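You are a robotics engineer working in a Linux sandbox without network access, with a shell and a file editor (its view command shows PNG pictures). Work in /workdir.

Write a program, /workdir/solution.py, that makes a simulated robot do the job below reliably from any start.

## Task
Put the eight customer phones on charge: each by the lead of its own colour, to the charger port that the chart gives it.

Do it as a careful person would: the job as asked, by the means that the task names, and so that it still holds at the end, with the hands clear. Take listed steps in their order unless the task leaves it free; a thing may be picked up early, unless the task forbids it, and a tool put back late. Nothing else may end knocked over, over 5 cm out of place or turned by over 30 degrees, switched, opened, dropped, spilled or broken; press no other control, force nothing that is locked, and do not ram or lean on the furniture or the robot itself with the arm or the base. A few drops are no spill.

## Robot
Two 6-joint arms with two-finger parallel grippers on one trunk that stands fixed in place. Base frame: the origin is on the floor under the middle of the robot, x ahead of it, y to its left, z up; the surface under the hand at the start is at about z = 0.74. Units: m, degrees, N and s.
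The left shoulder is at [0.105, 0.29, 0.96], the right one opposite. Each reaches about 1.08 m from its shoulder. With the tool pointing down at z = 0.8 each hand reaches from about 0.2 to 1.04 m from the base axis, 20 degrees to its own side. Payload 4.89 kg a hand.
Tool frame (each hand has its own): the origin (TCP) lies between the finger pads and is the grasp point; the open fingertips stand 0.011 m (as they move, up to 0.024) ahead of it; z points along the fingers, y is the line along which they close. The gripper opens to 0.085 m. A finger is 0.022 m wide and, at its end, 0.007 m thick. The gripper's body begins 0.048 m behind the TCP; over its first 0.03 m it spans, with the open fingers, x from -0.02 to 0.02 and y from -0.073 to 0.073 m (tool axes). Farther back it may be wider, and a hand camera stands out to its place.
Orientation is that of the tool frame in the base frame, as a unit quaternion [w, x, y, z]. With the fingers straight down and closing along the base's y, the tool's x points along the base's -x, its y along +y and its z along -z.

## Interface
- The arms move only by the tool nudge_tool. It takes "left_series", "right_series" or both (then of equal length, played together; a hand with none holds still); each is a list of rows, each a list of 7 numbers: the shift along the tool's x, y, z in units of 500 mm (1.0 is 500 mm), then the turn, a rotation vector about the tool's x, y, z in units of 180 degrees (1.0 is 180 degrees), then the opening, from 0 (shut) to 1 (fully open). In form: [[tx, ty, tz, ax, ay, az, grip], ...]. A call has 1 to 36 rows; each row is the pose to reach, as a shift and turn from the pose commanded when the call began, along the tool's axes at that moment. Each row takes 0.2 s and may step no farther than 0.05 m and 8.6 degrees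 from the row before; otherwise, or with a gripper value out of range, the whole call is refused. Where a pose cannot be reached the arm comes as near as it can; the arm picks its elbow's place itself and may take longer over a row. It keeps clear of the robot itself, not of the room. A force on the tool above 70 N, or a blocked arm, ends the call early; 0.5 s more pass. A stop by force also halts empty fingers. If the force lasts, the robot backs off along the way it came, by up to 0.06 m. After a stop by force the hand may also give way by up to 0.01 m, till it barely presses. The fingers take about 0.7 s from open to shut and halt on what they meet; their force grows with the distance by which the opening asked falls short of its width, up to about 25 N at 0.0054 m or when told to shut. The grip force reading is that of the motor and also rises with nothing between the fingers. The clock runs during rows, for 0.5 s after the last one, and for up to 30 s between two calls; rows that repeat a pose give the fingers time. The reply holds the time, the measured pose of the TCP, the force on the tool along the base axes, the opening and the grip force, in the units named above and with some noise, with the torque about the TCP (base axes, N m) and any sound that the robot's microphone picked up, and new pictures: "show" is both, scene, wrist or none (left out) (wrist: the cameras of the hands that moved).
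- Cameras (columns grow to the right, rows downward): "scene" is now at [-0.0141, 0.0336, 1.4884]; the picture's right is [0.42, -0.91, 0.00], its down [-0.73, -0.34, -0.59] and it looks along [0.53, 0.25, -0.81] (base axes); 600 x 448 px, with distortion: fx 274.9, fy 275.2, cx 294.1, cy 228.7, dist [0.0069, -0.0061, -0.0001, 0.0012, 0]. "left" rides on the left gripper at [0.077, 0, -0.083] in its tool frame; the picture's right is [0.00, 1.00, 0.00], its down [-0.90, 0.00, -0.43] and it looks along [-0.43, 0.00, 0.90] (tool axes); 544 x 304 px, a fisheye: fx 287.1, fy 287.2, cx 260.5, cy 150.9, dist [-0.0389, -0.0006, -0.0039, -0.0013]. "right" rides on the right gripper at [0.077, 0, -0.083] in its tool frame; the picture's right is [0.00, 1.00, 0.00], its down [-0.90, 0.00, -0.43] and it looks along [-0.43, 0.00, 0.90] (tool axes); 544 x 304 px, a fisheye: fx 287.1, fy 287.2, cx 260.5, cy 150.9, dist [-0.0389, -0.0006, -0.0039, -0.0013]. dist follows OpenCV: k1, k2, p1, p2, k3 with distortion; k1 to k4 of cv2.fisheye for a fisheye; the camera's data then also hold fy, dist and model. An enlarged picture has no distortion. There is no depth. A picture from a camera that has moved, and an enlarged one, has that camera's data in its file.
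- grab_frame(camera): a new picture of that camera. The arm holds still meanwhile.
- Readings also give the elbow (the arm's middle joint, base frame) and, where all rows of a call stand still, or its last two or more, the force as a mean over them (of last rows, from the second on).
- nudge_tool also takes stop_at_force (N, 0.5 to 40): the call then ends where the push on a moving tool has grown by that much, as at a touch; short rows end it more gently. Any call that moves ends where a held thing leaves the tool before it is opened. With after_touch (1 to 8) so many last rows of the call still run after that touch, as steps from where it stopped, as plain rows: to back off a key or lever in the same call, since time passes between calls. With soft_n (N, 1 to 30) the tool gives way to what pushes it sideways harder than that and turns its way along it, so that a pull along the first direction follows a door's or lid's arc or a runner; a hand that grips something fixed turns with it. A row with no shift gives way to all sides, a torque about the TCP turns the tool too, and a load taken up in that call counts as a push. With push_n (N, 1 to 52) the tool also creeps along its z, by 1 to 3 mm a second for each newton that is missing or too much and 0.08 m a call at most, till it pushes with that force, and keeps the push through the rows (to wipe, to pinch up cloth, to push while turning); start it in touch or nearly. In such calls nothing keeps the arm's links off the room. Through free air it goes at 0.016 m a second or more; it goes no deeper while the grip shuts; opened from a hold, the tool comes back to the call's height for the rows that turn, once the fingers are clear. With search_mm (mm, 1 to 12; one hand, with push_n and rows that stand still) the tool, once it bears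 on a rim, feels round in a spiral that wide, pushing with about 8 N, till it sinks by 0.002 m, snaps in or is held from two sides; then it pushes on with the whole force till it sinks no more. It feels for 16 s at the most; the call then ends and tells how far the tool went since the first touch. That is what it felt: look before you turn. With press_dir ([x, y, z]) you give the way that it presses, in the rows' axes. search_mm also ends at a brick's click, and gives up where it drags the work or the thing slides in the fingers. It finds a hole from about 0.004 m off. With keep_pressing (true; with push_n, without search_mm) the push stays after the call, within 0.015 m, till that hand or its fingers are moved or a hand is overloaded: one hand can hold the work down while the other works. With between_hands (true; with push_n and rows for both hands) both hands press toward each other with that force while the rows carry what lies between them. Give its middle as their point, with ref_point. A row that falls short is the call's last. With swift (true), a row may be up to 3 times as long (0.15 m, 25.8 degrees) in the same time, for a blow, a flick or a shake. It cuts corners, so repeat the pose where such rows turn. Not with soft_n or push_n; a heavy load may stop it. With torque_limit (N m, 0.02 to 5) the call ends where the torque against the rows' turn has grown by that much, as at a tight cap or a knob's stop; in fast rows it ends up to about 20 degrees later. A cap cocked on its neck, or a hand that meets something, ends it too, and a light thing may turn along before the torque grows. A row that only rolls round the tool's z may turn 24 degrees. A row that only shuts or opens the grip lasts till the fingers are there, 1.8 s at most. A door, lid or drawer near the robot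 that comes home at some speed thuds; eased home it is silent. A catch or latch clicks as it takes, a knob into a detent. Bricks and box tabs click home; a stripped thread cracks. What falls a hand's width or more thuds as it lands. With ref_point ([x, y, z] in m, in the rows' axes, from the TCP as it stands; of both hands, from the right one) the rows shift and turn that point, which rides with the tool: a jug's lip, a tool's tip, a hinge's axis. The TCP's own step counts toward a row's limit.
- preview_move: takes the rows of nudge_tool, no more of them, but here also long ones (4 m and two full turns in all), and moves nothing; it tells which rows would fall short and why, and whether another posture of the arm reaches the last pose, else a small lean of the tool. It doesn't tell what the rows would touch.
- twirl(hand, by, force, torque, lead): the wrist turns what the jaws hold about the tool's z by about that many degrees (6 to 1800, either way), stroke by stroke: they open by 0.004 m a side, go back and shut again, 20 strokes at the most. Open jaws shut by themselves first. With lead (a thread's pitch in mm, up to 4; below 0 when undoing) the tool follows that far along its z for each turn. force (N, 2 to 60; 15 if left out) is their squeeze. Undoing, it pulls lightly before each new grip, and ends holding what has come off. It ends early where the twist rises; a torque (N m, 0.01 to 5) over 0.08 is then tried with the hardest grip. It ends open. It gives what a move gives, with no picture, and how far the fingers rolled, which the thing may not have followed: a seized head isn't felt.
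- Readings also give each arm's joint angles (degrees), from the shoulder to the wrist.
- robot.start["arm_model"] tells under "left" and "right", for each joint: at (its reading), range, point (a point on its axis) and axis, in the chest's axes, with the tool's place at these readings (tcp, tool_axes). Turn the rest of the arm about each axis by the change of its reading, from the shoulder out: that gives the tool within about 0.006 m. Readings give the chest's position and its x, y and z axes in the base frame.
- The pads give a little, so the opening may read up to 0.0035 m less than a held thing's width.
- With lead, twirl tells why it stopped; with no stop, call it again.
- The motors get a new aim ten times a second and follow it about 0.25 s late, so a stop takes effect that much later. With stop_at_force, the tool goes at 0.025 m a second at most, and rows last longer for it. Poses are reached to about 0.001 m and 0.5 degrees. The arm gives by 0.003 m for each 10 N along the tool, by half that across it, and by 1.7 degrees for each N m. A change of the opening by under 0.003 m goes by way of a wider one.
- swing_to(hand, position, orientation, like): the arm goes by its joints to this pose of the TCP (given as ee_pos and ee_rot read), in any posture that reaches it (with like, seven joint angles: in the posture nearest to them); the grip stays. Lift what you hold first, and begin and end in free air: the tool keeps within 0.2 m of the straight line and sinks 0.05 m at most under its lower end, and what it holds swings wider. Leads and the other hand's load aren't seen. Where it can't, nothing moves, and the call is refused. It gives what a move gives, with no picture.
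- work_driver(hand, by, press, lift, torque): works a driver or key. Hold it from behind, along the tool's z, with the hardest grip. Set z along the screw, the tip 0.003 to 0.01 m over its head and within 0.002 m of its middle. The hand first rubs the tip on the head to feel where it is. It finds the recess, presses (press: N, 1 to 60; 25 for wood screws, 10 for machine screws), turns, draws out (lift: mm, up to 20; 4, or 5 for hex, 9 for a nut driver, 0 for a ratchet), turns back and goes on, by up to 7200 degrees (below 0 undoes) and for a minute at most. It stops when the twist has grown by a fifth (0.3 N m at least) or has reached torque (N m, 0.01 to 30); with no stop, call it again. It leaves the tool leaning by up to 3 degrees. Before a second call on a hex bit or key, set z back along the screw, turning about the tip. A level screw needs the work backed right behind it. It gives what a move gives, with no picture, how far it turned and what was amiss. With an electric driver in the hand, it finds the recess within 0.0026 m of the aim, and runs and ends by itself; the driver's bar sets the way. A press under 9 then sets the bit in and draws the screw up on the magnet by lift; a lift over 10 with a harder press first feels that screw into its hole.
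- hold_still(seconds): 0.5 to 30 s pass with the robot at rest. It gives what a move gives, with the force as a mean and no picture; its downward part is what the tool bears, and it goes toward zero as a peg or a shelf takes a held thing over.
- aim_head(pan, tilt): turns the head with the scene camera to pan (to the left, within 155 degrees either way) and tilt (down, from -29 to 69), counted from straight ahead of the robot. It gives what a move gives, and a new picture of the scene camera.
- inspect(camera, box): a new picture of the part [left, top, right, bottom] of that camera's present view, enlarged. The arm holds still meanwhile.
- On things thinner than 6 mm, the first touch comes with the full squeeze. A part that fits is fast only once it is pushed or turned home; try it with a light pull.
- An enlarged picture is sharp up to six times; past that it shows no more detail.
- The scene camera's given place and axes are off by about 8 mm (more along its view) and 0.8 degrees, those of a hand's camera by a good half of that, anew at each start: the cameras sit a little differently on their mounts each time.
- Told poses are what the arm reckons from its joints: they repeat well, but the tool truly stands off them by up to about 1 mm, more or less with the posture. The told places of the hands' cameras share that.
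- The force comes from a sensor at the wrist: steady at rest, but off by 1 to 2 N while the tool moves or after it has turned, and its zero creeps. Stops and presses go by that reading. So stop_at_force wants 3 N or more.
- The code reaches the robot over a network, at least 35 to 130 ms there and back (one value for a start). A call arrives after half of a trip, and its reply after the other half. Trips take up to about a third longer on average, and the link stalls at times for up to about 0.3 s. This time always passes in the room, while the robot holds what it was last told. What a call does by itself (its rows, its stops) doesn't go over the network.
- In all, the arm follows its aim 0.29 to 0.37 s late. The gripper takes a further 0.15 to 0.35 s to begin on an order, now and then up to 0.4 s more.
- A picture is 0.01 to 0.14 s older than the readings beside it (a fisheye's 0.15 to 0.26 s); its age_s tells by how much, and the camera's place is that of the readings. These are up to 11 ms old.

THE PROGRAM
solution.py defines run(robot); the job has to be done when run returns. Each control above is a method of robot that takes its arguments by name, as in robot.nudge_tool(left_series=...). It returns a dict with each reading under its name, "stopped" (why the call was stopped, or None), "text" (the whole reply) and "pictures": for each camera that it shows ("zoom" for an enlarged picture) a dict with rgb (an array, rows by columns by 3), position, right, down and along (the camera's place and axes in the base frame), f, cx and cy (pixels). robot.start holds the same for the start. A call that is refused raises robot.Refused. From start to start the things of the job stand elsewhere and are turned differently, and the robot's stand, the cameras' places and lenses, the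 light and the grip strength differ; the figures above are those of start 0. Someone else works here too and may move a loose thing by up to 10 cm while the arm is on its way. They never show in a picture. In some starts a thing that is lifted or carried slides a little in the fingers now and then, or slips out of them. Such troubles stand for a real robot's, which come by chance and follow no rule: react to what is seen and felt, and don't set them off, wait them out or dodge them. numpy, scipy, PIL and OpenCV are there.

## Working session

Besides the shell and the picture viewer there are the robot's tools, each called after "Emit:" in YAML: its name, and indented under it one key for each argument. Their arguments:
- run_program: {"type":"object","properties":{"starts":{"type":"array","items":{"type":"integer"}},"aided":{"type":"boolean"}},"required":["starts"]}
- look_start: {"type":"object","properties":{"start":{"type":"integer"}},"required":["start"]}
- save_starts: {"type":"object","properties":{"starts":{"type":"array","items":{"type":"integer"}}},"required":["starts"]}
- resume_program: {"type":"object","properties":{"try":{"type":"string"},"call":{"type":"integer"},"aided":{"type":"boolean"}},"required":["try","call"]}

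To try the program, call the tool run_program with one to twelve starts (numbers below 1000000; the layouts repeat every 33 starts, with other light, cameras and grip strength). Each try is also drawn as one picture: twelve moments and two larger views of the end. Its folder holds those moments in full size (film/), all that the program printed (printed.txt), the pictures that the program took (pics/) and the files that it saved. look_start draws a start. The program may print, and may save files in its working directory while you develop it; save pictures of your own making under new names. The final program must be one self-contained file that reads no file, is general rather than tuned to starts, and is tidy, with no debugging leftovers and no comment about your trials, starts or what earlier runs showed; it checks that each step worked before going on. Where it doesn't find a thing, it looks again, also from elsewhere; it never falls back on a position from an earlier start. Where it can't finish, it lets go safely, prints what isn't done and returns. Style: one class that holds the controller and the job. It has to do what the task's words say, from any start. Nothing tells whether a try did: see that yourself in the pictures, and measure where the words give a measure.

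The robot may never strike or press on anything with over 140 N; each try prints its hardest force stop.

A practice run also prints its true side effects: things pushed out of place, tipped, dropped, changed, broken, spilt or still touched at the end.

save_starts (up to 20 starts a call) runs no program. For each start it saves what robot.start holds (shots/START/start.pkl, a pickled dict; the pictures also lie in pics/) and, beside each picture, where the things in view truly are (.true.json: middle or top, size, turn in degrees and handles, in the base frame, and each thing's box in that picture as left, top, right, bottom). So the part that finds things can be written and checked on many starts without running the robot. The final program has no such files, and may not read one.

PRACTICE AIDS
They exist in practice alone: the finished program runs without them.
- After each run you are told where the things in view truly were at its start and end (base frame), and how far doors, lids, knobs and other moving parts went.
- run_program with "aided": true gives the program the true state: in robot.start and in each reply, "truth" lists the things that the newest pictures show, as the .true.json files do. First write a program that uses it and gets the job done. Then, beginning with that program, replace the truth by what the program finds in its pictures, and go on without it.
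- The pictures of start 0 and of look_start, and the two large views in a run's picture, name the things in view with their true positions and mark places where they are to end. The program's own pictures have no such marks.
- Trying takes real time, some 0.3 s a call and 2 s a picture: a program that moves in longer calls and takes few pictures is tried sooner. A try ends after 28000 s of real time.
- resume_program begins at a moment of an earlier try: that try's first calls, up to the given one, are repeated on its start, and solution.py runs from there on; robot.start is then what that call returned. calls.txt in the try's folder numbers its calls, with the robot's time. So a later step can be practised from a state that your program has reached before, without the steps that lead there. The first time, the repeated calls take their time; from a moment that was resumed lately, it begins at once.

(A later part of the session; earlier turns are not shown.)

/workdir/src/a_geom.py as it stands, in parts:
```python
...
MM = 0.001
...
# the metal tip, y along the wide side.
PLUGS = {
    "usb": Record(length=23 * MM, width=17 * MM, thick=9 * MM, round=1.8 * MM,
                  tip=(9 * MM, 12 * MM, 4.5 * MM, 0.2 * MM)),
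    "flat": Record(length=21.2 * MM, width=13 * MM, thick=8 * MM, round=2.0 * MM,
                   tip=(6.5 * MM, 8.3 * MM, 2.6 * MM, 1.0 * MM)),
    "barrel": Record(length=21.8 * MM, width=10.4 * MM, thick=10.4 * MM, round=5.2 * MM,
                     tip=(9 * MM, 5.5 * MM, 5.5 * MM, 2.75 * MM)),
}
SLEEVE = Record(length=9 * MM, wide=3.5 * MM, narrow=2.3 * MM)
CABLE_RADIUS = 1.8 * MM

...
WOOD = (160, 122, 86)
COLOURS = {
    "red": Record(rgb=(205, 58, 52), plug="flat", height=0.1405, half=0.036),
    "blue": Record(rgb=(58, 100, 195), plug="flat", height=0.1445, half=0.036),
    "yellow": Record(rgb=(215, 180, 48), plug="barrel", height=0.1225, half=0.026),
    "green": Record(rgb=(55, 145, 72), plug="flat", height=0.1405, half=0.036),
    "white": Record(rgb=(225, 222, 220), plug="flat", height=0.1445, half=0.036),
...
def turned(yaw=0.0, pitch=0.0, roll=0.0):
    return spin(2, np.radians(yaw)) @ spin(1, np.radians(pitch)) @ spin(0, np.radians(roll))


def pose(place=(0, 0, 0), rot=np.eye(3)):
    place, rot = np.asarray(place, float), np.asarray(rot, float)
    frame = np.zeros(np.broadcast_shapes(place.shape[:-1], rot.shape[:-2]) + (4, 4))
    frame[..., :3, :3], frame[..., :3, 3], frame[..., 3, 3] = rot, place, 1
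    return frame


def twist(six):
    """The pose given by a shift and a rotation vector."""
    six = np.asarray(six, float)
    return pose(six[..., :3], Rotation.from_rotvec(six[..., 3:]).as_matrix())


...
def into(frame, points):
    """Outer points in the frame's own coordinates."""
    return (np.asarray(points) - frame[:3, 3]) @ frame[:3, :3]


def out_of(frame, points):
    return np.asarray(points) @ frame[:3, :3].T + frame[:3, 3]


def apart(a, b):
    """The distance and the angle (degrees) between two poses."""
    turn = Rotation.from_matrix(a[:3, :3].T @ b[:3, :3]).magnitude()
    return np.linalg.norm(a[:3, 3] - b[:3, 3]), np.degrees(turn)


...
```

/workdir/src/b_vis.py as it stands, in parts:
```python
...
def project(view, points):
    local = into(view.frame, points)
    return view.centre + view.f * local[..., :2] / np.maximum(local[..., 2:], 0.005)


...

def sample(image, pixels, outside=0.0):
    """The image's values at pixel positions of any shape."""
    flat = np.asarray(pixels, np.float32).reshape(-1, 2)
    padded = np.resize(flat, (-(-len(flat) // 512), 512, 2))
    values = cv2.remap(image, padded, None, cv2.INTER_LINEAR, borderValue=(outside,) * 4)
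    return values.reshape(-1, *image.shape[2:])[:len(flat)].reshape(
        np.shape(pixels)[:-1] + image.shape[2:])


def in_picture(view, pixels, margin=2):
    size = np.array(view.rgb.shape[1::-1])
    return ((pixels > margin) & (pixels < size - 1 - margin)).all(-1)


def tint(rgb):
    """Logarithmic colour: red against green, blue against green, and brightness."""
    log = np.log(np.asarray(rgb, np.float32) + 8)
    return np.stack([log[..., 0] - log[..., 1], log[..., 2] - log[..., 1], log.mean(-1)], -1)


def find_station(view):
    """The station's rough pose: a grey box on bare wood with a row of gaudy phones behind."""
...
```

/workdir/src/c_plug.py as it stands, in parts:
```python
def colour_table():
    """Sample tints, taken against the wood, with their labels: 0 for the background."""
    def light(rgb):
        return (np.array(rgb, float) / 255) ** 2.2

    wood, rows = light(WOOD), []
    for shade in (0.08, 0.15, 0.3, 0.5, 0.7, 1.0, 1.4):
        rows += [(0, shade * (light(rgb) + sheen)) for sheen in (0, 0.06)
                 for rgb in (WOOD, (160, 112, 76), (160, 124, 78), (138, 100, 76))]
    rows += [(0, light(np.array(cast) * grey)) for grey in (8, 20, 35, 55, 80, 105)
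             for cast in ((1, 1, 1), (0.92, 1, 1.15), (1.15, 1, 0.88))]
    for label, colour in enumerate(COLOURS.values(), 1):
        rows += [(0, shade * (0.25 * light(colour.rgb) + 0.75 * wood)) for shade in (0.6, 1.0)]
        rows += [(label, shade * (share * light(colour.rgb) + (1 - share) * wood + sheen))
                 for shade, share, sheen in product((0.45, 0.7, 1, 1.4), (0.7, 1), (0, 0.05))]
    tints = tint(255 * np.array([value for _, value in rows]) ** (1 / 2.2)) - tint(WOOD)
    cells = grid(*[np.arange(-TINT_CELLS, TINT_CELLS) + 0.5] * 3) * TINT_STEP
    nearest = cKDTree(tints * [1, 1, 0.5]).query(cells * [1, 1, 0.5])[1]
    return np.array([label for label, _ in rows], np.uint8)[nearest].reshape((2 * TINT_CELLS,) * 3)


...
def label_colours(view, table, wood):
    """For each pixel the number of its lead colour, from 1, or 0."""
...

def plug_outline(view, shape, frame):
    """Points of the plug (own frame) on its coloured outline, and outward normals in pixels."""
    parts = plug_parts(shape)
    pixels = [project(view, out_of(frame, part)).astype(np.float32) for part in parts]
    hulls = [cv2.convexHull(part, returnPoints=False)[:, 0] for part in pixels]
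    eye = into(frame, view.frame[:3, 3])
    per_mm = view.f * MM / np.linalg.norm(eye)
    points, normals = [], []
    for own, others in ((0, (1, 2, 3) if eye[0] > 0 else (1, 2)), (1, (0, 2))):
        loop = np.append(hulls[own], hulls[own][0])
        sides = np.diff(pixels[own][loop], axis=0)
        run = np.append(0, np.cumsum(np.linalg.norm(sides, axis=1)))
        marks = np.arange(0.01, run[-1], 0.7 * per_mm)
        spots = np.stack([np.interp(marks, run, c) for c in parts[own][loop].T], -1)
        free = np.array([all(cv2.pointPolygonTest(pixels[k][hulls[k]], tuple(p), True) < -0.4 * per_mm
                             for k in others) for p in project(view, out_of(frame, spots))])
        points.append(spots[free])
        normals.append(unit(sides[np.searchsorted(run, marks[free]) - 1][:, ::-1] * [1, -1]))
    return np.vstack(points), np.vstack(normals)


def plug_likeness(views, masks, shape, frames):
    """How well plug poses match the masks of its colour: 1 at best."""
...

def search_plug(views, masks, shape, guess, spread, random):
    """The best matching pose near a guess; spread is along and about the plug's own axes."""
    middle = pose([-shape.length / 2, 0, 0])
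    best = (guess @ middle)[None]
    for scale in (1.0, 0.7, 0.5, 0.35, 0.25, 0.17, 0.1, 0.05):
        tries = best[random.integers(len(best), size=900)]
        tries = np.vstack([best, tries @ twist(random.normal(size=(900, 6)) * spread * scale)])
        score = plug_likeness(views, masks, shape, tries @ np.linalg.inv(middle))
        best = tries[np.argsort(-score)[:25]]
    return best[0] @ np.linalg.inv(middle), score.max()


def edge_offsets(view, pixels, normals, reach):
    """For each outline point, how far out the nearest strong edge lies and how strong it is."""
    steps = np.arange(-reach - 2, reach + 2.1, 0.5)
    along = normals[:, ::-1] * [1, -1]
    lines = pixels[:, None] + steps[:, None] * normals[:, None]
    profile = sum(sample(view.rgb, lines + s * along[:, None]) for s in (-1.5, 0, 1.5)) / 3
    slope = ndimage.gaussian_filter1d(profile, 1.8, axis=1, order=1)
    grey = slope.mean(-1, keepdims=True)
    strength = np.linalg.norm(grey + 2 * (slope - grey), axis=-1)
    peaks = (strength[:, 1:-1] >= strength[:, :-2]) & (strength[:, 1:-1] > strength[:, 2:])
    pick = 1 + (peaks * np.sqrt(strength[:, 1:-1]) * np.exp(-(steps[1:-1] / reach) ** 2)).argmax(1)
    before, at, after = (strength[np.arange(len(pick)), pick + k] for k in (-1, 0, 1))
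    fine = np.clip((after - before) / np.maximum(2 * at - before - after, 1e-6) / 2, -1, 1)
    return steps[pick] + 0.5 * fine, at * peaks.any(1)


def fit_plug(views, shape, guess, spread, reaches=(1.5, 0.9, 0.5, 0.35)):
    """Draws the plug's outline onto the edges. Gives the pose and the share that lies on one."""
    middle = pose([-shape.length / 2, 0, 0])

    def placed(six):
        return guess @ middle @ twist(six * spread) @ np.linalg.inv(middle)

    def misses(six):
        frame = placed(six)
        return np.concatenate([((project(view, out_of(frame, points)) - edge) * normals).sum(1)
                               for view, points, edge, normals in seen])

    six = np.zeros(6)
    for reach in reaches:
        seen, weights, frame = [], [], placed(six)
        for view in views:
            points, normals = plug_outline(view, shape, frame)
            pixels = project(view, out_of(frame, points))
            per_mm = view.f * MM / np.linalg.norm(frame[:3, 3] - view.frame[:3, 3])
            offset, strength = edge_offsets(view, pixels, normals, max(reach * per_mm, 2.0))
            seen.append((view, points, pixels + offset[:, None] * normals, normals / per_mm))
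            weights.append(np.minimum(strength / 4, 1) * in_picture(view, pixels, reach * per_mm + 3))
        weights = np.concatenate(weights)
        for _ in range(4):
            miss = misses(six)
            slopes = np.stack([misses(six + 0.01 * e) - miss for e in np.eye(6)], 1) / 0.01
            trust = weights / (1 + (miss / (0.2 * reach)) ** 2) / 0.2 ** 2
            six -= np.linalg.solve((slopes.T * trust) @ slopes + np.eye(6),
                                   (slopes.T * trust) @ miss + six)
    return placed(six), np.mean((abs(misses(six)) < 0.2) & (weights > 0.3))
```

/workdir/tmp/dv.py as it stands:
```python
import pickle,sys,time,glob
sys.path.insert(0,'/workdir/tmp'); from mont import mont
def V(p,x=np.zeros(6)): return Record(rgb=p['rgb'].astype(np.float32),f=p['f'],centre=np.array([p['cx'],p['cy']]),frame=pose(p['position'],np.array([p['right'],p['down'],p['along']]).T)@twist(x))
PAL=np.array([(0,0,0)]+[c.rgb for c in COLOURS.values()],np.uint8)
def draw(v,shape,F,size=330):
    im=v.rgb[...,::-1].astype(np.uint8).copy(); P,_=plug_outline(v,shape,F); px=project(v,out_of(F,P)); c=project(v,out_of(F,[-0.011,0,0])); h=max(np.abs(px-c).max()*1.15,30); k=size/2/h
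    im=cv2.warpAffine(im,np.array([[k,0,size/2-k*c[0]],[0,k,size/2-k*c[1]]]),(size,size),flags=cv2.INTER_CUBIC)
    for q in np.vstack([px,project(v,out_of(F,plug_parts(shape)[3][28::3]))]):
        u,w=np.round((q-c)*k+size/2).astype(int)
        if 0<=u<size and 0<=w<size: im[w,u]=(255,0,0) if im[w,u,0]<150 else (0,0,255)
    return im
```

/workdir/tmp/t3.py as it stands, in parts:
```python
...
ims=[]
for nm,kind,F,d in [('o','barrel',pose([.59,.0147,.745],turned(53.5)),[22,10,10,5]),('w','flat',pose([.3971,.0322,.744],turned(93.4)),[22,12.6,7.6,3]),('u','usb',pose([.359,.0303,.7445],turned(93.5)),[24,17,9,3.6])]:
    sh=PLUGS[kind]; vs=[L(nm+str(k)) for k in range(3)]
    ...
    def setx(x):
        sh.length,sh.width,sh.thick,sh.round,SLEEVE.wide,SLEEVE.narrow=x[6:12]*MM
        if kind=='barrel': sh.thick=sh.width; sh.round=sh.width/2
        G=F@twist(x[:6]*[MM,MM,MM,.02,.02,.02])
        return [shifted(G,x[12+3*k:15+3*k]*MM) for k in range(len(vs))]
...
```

View /workdir/tmp/a.png

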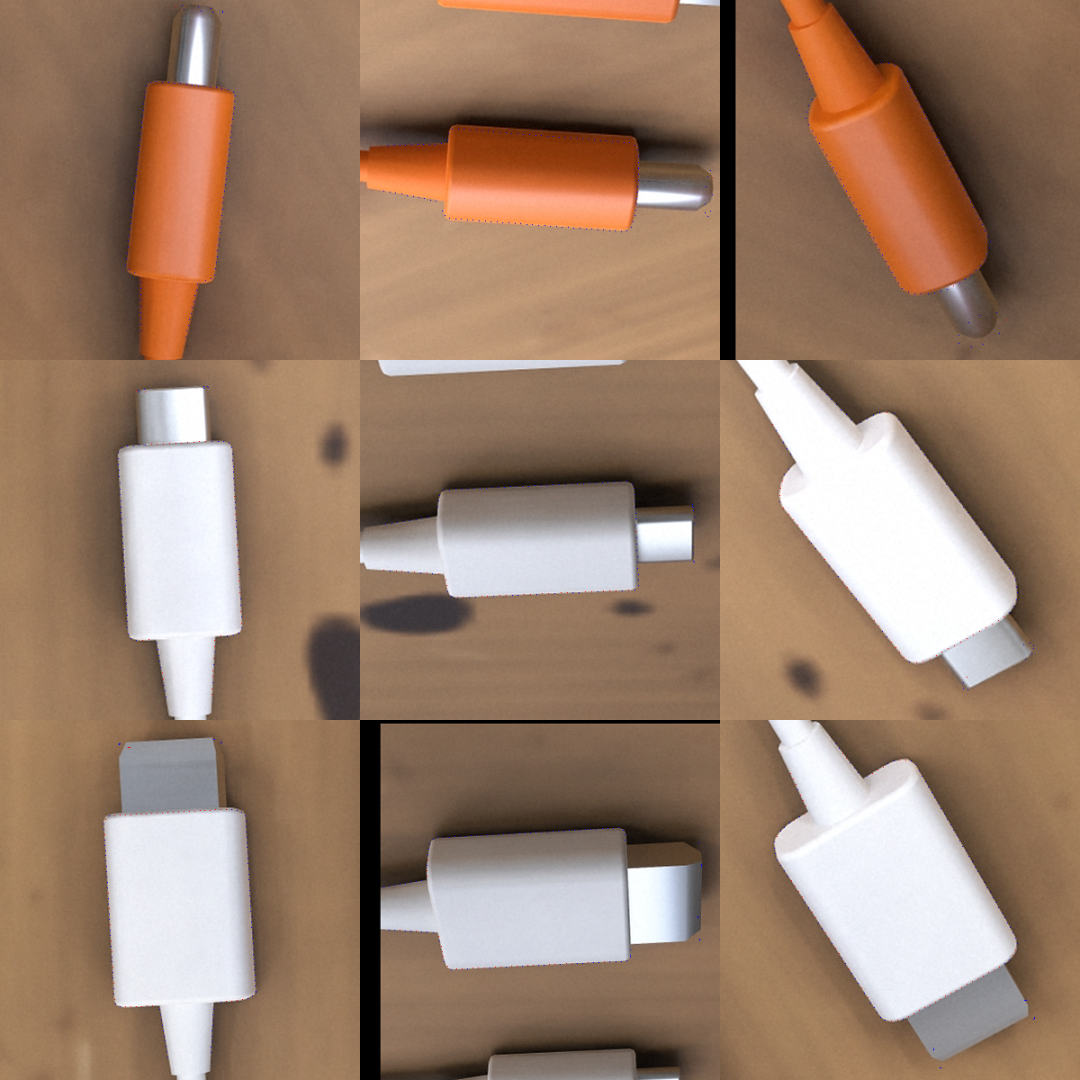

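```bash
cd /workdir; sed -i "s/if kind=='barrel': sh.thick=sh.width; sh.round=sh.width\/2/if kind=='barrel': sh.thick=sh.width/; s/\[22,10,10,5\]/[22,10,10,3.3]/" tmp/t3.py; python tmp/t3.py | head -2
python - <<'E'
s=open('/workdir/src/a_geom.py').read()
a=s.index('PLUGS = {'); b=s.index('CABLE_RADIUS')
s=s[:a]+'''PLUGS = {
    "usb": Record(length=24 * MM, width=17 * MM, thick=9 * MM, round=3 * MM,
                  tip=(8 * MM, 12 * MM, 4.5 * MM, 0.2 * MM)),
    "flat": Record(length=22 * MM, width=13 * MM, thick=7.8 * MM, round=2.55 * MM,
                   tip=(6 * MM, 8.3 * MM, 2.6 * MM, 1.0 * MM)),
    "barrel": Record(length=22 * MM, width=10 * MM, thick=10 * MM, round=3.3 * MM,
                     tip=(8.5 * MM, 5.5 * MM, 5.5 * MM, 2.75 * MM)),
}
SLEEVE = Record(length=9 * MM, wide=3.43 * MM, narrow=2.42 * MM)
'''+s[b:]
open('/workdir/src/a_geom.py','w').write(s)
E
cat > tmp/t2.py <<'E'
exec(''.join(open(f).read() for f in ['src/a_geom.py','src/b_vis.py','src/c_plug.py','tmp/dv.py']))
X=np.r_[np.array([3.908,0.046,1.531])/1000,np.radians([-0.0877,-0.1117,0.1144])]
L=lambda n,d='007':V(pickle.load(open(f'runs/{d}_start0/{n}.pkl','rb')),X)
table=colour_table(); rnd=np.random.default_rng(0); ims=[]
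np.set_printoptions(suppress=True,linewidth=200)
for nm,kind,lab,g in [('o','barrel',6,pose([.59,.0147,.7448],turned(53.5))),('w','flat',5,pose([.397,.0325,.7436],turned(93.4))),('u','usb',5,pose([.359,.03,.7441],turned(93.5)))]:
  for pair in [(0,1),(0,2),(1,2)]:
    vs=[L(nm+str(k)) for k in pair]; sh=PLUGS[kind]; sh.pale=lab==5
    labs=[label_colours(v,table,tint(WOOD)) for v in vs]; ms=[cv2.GaussianBlur((l==lab).astype(np.float32),(0,0),7) for l in labs]
    sp=np.array([.004,.004,.004,.5,.2,.2]); out=[]
    for k in range(8):
        F,s=search_plug(vs,ms,sh,g@twist(rnd.normal(size=6)*sp),sp,rnd); F2,q=fit_plug(vs,sh,F,sp)
        out.append('%.2f/%.2f:%.1f,%d'%(s,q,apart(g,F2)[0]*1000,apart(g,F2)[1]))
    print(kind,pair,plug_likeness(vs,ms,sh,g[None]).round(2),*out)
E
python tmp/t2.py
```

```text
barrel [ 0.05 -0.04 -0.84 -0.69  0.24  0.12 21.94 10.07 -1.78  3.63  3.42  2.42] [-0.08 -0.02  0.12 -0.02  0.03 -0.03 -0.   -0.01 -0.08] 0.020177842024900645 [0.58997697 0.01470289 0.74427846]
flat [ 0.28  0.1  -0.6  -1.09  0.15  0.03 22.05 13.06  7.83  2.55  3.43  2.42] [ 0.03  0.22  0.52  0.08 -0.17 -0.01 -0.12 -0.03 -0.44] 0.02778075982669634 [0.39701697 0.03268822 0.74392081]
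barrel (0, 1) [0.88] 0.91/1.00:0.7,2 0.91/1.00:0.7,2 0.91/1.00:0.8,86 0.91/1.00:0.7,2 0.91/1.00:0.7,2 0.91/1.00:0.8,3 0.91/1.00:0.7,2 0.91/1.00:0.8,3
barrel (0, 2) [0.9] 0.91/1.00:0.7,2 0.91/1.00:0.7,2 0.91/1.00:0.7,2 0.91/1.00:0.7,92 0.91/1.00:0.7,92 0.91/1.00:0.7,87 0.91/1.00:0.7,2 0.91/1.00:0.7,93
barrel (1, 2) [0.87] 0.90/0.99:0.8,91 0.90/0.99:0.8,1 0.90/1.00:0.8,1 0.90/0.99:0.8,1 0.90/0.99:0.8,91 0.90/0.99:0.8,91 0.90/0.99:0.8,91 0.90/0.99:0.8,91
flat (0, 1) [0.78] 0.88/0.89:2.5,40 0.88/0.90:2.6,38 0.88/0.87:2.5,139 0.88/0.90:2.6,38 0.88/0.88:2.4,41 0.88/0.88:2.4,138 0.88/0.89:2.5,40 0.87/0.90:2.5,40
flat (0, 2) [0.91] 0.93/0.97:0.7,5 0.93/0.87:0.5,30 0.93/0.98:0.7,0 0.93/0.87:0.5,30 0.93/0.88:0.5,30 0.93/0.97:0.7,5 0.93/0.88:0.5,30 0.93/0.87:0.5,30
flat (1, 2) [0.79] 0.87/0.65:2.9,31 0.87/0.61:3.2,32 0.87/0.70:4.4,31 0.87/0.69:2.4,27 0.87/0.67:2.8,31 0.86/0.65:3.0,32 0.87/0.69:2.4,26 0.87/0.66:3.0,32
usb (0, 1) [0.7] 0.84/0.82:1.9,25 0.84/0.81:1.9,25 0.84/0.82:1.8,25 0.84/0.81:1.8,25 0.84/0.81:1.8,25 0.84/0.81:1.8,25 0.84/0.81:1.8,25 0.84/0.83:1.8,24
usb (0, 2) [0.87] 0.92/0.99:0.9,1 0.92/0.98:0.9,1 0.92/0.99:0.9,1 0.92/0.97:0.8,2 0.92/0.99:0.9,1 0.92/0.97:0.8,2 0.92/0.98:0.9,1 0.92/0.98:0.9,1
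usb (1, 2) [0.75] 0.89/0.78:2.9,27 0.89/0.78:2.9,27 0.89/0.78:2.9,27 0.89/0.78:2.9,27 0.89/0.78:2.9,27 0.88/0.79:2.9,27 0.88/0.77:2.9,27 0.88/0.78:2.9,27
```

```bash
cd /workdir; sed -i 's/round=3.3 \* MM/round=3.6 * MM/' src/a_geom.py; python - <<'E'
s=open('/workdir/src/c_plug.py').read()
a=s.index('    for label, colour in enumerate(COLOURS.values(), 1):'); b=s.index('    tints = tint(255')
s=s[:a]+'''    for label, (name, colour) in enumerate(COLOURS.items(), 1):
        fringe, *shares = (0.08, 0.3, 0.6, 1) if name == "white" else (0.25, 0.7, 1)
        rows += [(0, shade * (fringe * light(colour.rgb) + (1 - fringe) * wood)) for shade in (0.6, 1)]
        rows += [(label, shade * (share * light(colour.rgb) + (1 - share) * wood + sheen))
                 for shade, share, sheen in product((0.45, 0.7, 1, 1.4), shares, (0, 0.05))]
'''+s[b:]
a=s.index('def fit_plug')
s=s[:a]+'''def fit_plug(views, shape, guess, spread, reaches=(1.5, 0.9, 0.5, 0.35)):
    """Draws the plug's outline onto the edges. Gives the pose and the share that lies on one."""
    def placed(six):
        return about_middle(guess, shape, six[:6] * spread)

    def misses(unknowns):
        frame, slack = placed(unknowns), 0.12 * unknowns[6:].reshape(-1, 2)
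        return np.concatenate([
            (((project(view, out_of(frame, points)) - edge) / per_mm + shift) * normals).sum(1)
            for view, shift, (points, edge, normals, per_mm) in zip(views, slack, seen)])

    eye = np.eye(6 + 2 * len(views))
    unknowns = 0 * eye[0]
    for reach in reaches:
        seen, weights, frame = [], [], placed(unknowns)
        for view in views:
            points, normals = plug_outline(view, shape, frame)
            pixels = project(view, out_of(frame, points))
            per_mm = pixels_per_mm(view, frame[:3, 3])
            offset, strength = edge_offsets(view, pixels, normals, max(reach * per_mm, 2.0))
            seen.append((points, pixels + offset[:, None] * normals, normals, per_mm))
            weights.append(np.minimum(strength / 4, 1) * in_picture(view, pixels, reach * per_mm + 3))
        weights = np.concatenate(weights)
        for _ in range(4):
            miss = misses(unknowns)
            slopes = np.stack([misses(unknowns + 0.01 * e) - miss for e in eye], 1) / 0.01
            trust = slopes.T * weights / (1 + (miss / (0.2 * reach)) ** 2) / 0.15 ** 2
            unknowns = unknowns - np.linalg.solve(trust @ slopes + eye, trust @ miss + unknowns)
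    return placed(unknowns), np.mean(np.exp(-(misses(unknowns) / 0.2) ** 2) * (weights > 0.3))
'''
s=s.replace('''def plug_outline(''','''def about_middle(frames, shape, six):
    """Plug poses shifted along their own axes and turned about the middle of the body."""
    return frames @ pose([-shape.length / 2, 0, 0]) @ twist(six) @ pose([shape.length / 2, 0, 0])


def plug_outline(''')
s=s.replace("    per_mm = view.f * MM / np.linalg.norm(eye)\n","    per_mm = pixels_per_mm(view, frame[:3, 3])\n")
a=s.index('def search_plug'); b=s.index('def edge_offsets')
s=s[:a]+'''def search_plug(views, masks, shape, guess, spread, random):
    """The best matching pose near a guess; spread is along and about the plug's own axes."""
    best = guess[None]
    for scale in (1.0, 0.7, 0.5, 0.35, 0.25, 0.17, 0.1, 0.05):
        tries = np.vstack([best, about_middle(best[random.integers(len(best), size=1200)], shape,
                                              random.normal(size=(1200, 6)) * spread * scale)])
        score = plug_likeness(views, masks, shape, tries)
        best = tries[np.argsort(-score)[:25]]
    return best[0], score.max()


'''+s[b:]
open('/workdir/src/c_plug.py','w').write(s)
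s=open('/workdir/src/b_vis.py').read()
s=s.replace('''def sample(''','''def pixels_per_mm(view, point):
    return view.f * MM / max(into(view.frame, point)[2], 0.03)


def sample(''')
open('/workdir/src/b_vis.py','w').write(s)
E
sed -i 's/F2,q=fit_plug(vs,sh,F,sp)/F2,q=max((fit_plug(vs,sh,F@pose(rot=turned(roll=r)),sp) for r in (-50,-25,0,25,50,90)),key=lambda a:a[1])/' tmp/t2.py; time python tmp/t2.py
```

```text
barrel (0, 1) [0.88] 0.91/0.98:0.7,4 0.91/0.98:0.7,4 0.91/0.98:0.7,85 0.91/0.98:0.7,85 0.91/0.98:0.7,4 0.91/0.98:0.7,5 0.91/0.98:0.7,4 0.91/0.98:0.7,4
barrel (0, 2) [0.9] 0.91/0.97:0.5,2 0.91/0.97:0.5,2 0.91/0.97:0.5,2 0.91/0.97:0.5,92 0.91/0.97:0.5,87 0.91/0.97:0.5,2 0.91/0.97:0.5,2 0.91/0.97:0.5,2
barrel (1, 2) [0.86] 0.90/0.96:0.7,1 0.90/0.96:0.7,1 0.90/0.96:0.7,90 0.90/0.96:0.7,90 0.90/0.96:0.7,90 0.90/0.96:0.7,1 0.90/0.96:0.7,1 0.90/0.96:0.7,90
flat (0, 1) [0.79] 0.89/0.91:0.1,2 0.89/0.91:0.1,2 0.89/0.91:0.1,2 0.89/0.91:0.1,2 0.89/0.91:0.1,2 0.89/0.91:0.1,2 0.88/0.91:0.1,177 0.89/0.91:0.1,2
flat (0, 2) [0.91] 0.93/0.93:0.4,3 0.93/0.93:0.4,3 0.93/0.93:0.4,3 0.93/0.93:0.4,3 0.93/0.93:0.4,3 0.92/0.93:0.4,3 0.93/0.93:0.4,3 0.93/0.93:0.4,3
flat (1, 2) [0.81] 0.90/0.94:0.4,1 0.89/0.94:0.4,1 0.90/0.94:0.4,1 0.89/0.94:0.4,1 0.90/0.94:0.4,1 0.89/0.94:0.4,1 0.90/0.94:0.4,1 0.89/0.94:0.4,1
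usb (0, 1) [0.71] 0.83/0.90:0.2,0 0.84/0.90:0.2,0 0.83/0.90:0.2,0 0.83/0.90:0.2,0 0.83/0.90:0.2,0 0.83/0.90:0.2,0 0.83/0.90:0.2,0 0.83/0.90:0.2,0
usb (0, 2) [0.88] 0.92/0.91:0.6,1 0.92/0.91:0.6,1 0.92/0.91:0.6,1 0.92/0.91:0.6,1 0.92/0.91:0.6,1 0.92/0.91:0.6,1 0.91/0.91:0.6,1 0.91/0.91:0.6,1
usb (1, 2) [0.76] 0.88/0.95:0.3,0 0.88/0.95:0.3,0 0.88/0.95:0.3,0 0.88/0.95:0.3,179 0.88/0.95:0.3,0 0.88/0.95:0.3,0 0.88/0.95:0.3,0 0.88/0.95:0.3,0
real	0m15.244s
user	0m15.385s
sys	0m0.056s
```

```bash
cd /workdir; python - <<'E'
import json,glob,numpy as np,cv2
im=np.full((820,980,3),255,np.uint8); n=0
col=dict(red=(0,0,255),blue=(255,0,0),yellow=(0,200,220),green=(0,160,0),white=(150,150,150),orange=(0,120,255),purple=(160,0,130),pink=(200,130,255))
px=lambda p:(int(400-p[1]*1000),int(430-p[0]*1000))
for s in range(33):
    T={}
    for f in glob.glob(f'shots/{s}/**/*.true.json',recursive=True):
        d=json.load(open(f)); d=d if isinstance(d,list) else d.get('things',d)
        for t in d: T[t['name']]=t
    if s==0: print([ (k,v) for k,v in T.items() if 'charger' in k][:3], list(T))
    c=[v for k,v in T.items() if 'charger' in k and 'plug' not in k and 'port ' not in k]
    if not c: continue
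    n+=1; key='middle' if 'middle' in c[0] else [k for k in c[0] if 'mid' in k or 'top' in k or 'cent' in k][0]; o=np.array(c[0][key])
    for k,v in T.items():
        if k.split()[0] in col and ('plug' in k or 'lead' in k):
            p=np.array(v[key])-o; cv2.circle(im,px(p),5 if 'plug' in k else 2,col[k.split()[0]],-1 if 'charger' in k else 1)
print(n)
cv2.rectangle(im,px((-.026,.128)),px((.157,-.128)),0); cv2.rectangle(im,px((-.36,.378)),px((.31,-.42)),0)
for x in np.arange(-.3,.41,.1):
    for y in np.arange(-.5,.41,.1): cv2.drawMarker(im,px((x,y)),(0,0,0),markerSize=6)
cv2.imwrite('tmp/a.png',im)
E
```

```text
[('red charger plug', {'name': 'red charger plug', 'centre': [0.746, 0.415, 0.745], 'size': [0.017, 0.009, 0.041], 'yaw': 23.0, 'tilt': 90, 'foot_top_z': [0.74, 0.749], 'box': [259, 235, 279, 245]}), ('blue charger plug', {'name': 'blue charger plug', 'centre': [0.736, 0.356, 0.744], 'size': [0.017, 0.009, 0.041], 'yaw': -10.0, 'tilt': 90, 'foot_top_z': [0.74, 0.749], 'box': [232, 231, 251, 240]}), ('yellow charger plug', {'name': 'yellow charger plug', 'centre': [0.588, 0.413, 0.744], 'size': [0.017, 0.009, 0.041], 'yaw': -34.0, 'tilt': 90, 'foot_top_z': [0.74, 0.749], 'box': [259, 169, 280, 183]})] ['red lead', 'red charger plug', 'red phone plug', 'blue lead', 'blue charger plug', 'blue phone plug', 'yellow lead', 'yellow charger plug', 'yellow phone plug', 'green lead', 'green charger plug', 'green phone plug', 'white lead', 'white charger plug', 'white phone plug', 'orange lead']
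0
```

```bash
cd /workdir; cat > tmp/t4.py <<'E'
exec(''.join(open(f).read() for f in ['src/a_geom.py','src/b_vis.py','src/c_plug.py','tmp/dv.py']))
import json
im=np.full((820,980,3),255,np.uint8)
px=lambda p:(int(400-p[1]*1000),int(430-p[0]*1000)); out={}
for s in range(33):
    T={}
    for f in glob.glob(f'shots/{s}/**/*.true.json',recursive=True):
        for t in json.load(open(f)): T[t['name']]=t
    p=pickle.load(open(f'runs/004_start{s}/s0.pkl','rb')) if s<12 else pickle.load(open(f'shots/{s}/start.pkl','rb'))['pictures']['scene']
    S,q=find_station(V(p)); print(s,S[:2,3].round(3),round(q,2),end=' | '); out[s]=(S,T)
    if q<.7: continue
    for k,v in T.items():
        if k.split()[0] in COLOURS and ('plug' in k or 'lead' in k):
            p=np.array(v['centre'])-S[:3,3]; cv2.circle(im,px(p),5 if 'plug' in k else 2,[c*.8 for c in COLOURS[k.split()[0]].rgb[::-1]],-1 if 'phone' not in k else 1)
pickle.dump(out,open('tmp/layouts.pkl','wb'))
cv2.rectangle(im,px((-.026,.128)),px((.157,-.128)),0); cv2.rectangle(im,px((-.36,.378)),px((.31,-.42)),0)
for x in np.arange(-.3,.41,.1):
    for y in np.arange(-.5,.41,.1): cv2.drawMarker(im,px((x,y)),(0,0,0),markerSize=6)
cv2.imwrite('tmp/a.png',im)
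E
python tmp/t4.py
```

```text
Traceback (most recent call last):
  File "/workdir/tmp/t4.py", line 8, in <module>
    for t in json.load(open(f)): T[t['name']]=t
                                   ~^^^^^^^^
TypeError: string indices must be integers, not 'str'
```

View /workdir/tmp/a.png

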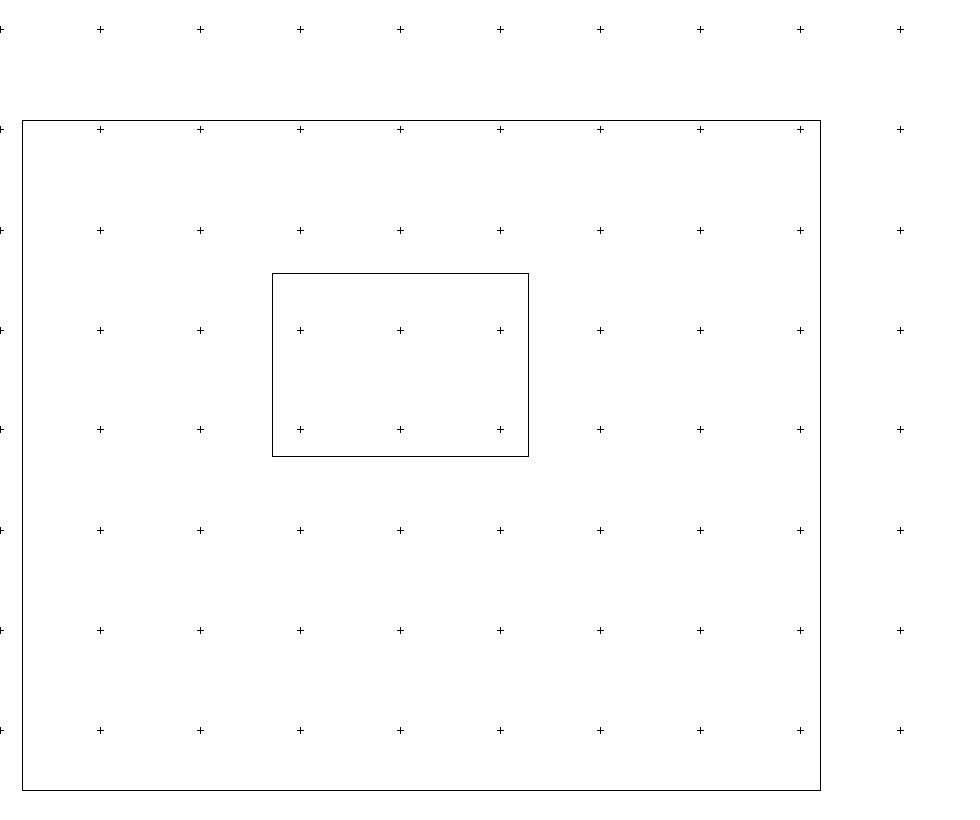

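```bash
cd /workdir; sed -i "s/for t in json.load(open(f)):/for t in json.load(open(f))['things']:/" tmp/t4.py; python tmp/t4.py
```

```text
0 [0.525 0.19 ] 0.86 | 1 [0.695 0.25 ] 0.88 | 2 [0.625 0.195] 0.87 | 3 [0.68  0.175] 0.86 | 4 [0.515 0.3  ] 0.83 | 5 [0.51  0.305] 0.84 | 6 [0.645 0.245] 0.87 | 7 [0.6   0.295] 0.84 | 8 [0.675 0.285] 0.87 | 9 [0.58 0.24] 0.85 | 10 [0.52 0.27] 0.86 | 11 [0.57  0.195] 0.88 | 12 [0.635 0.33 ] 0.86 | 13 [0.575 0.245] 0.85 | 14 [0.505 0.22 ] 0.83 | 15 [0.54 0.26] 0.83 | 16 [0.64  0.245] 0.87 | 17 [0.62  0.245] 0.86 | 18 [0.54 0.26] 0.89 | 19 [0.61 0.19] 0.84 | 20 [0.635 0.29 ] 0.84 | 21 [0.52  0.345] 0.87 | 22 [0.62 0.19] 0.86 | 23 [0.62 0.34] 0.86 | 24 [0.63 0.19] 0.82 | 25 [0.525 0.2  ] 0.86 | 26 [0.515 0.195] 0.87 | 27 [0.545 0.24 ] 0.87 | 28 [0.62  0.195] 0.85 | 29 [0.555 0.345] 0.88 | 30 [0.525 0.215] 0.85 | 31 [0.58 0.24] 0.86 | 32 [0.575 0.275] 0.86 | 
```

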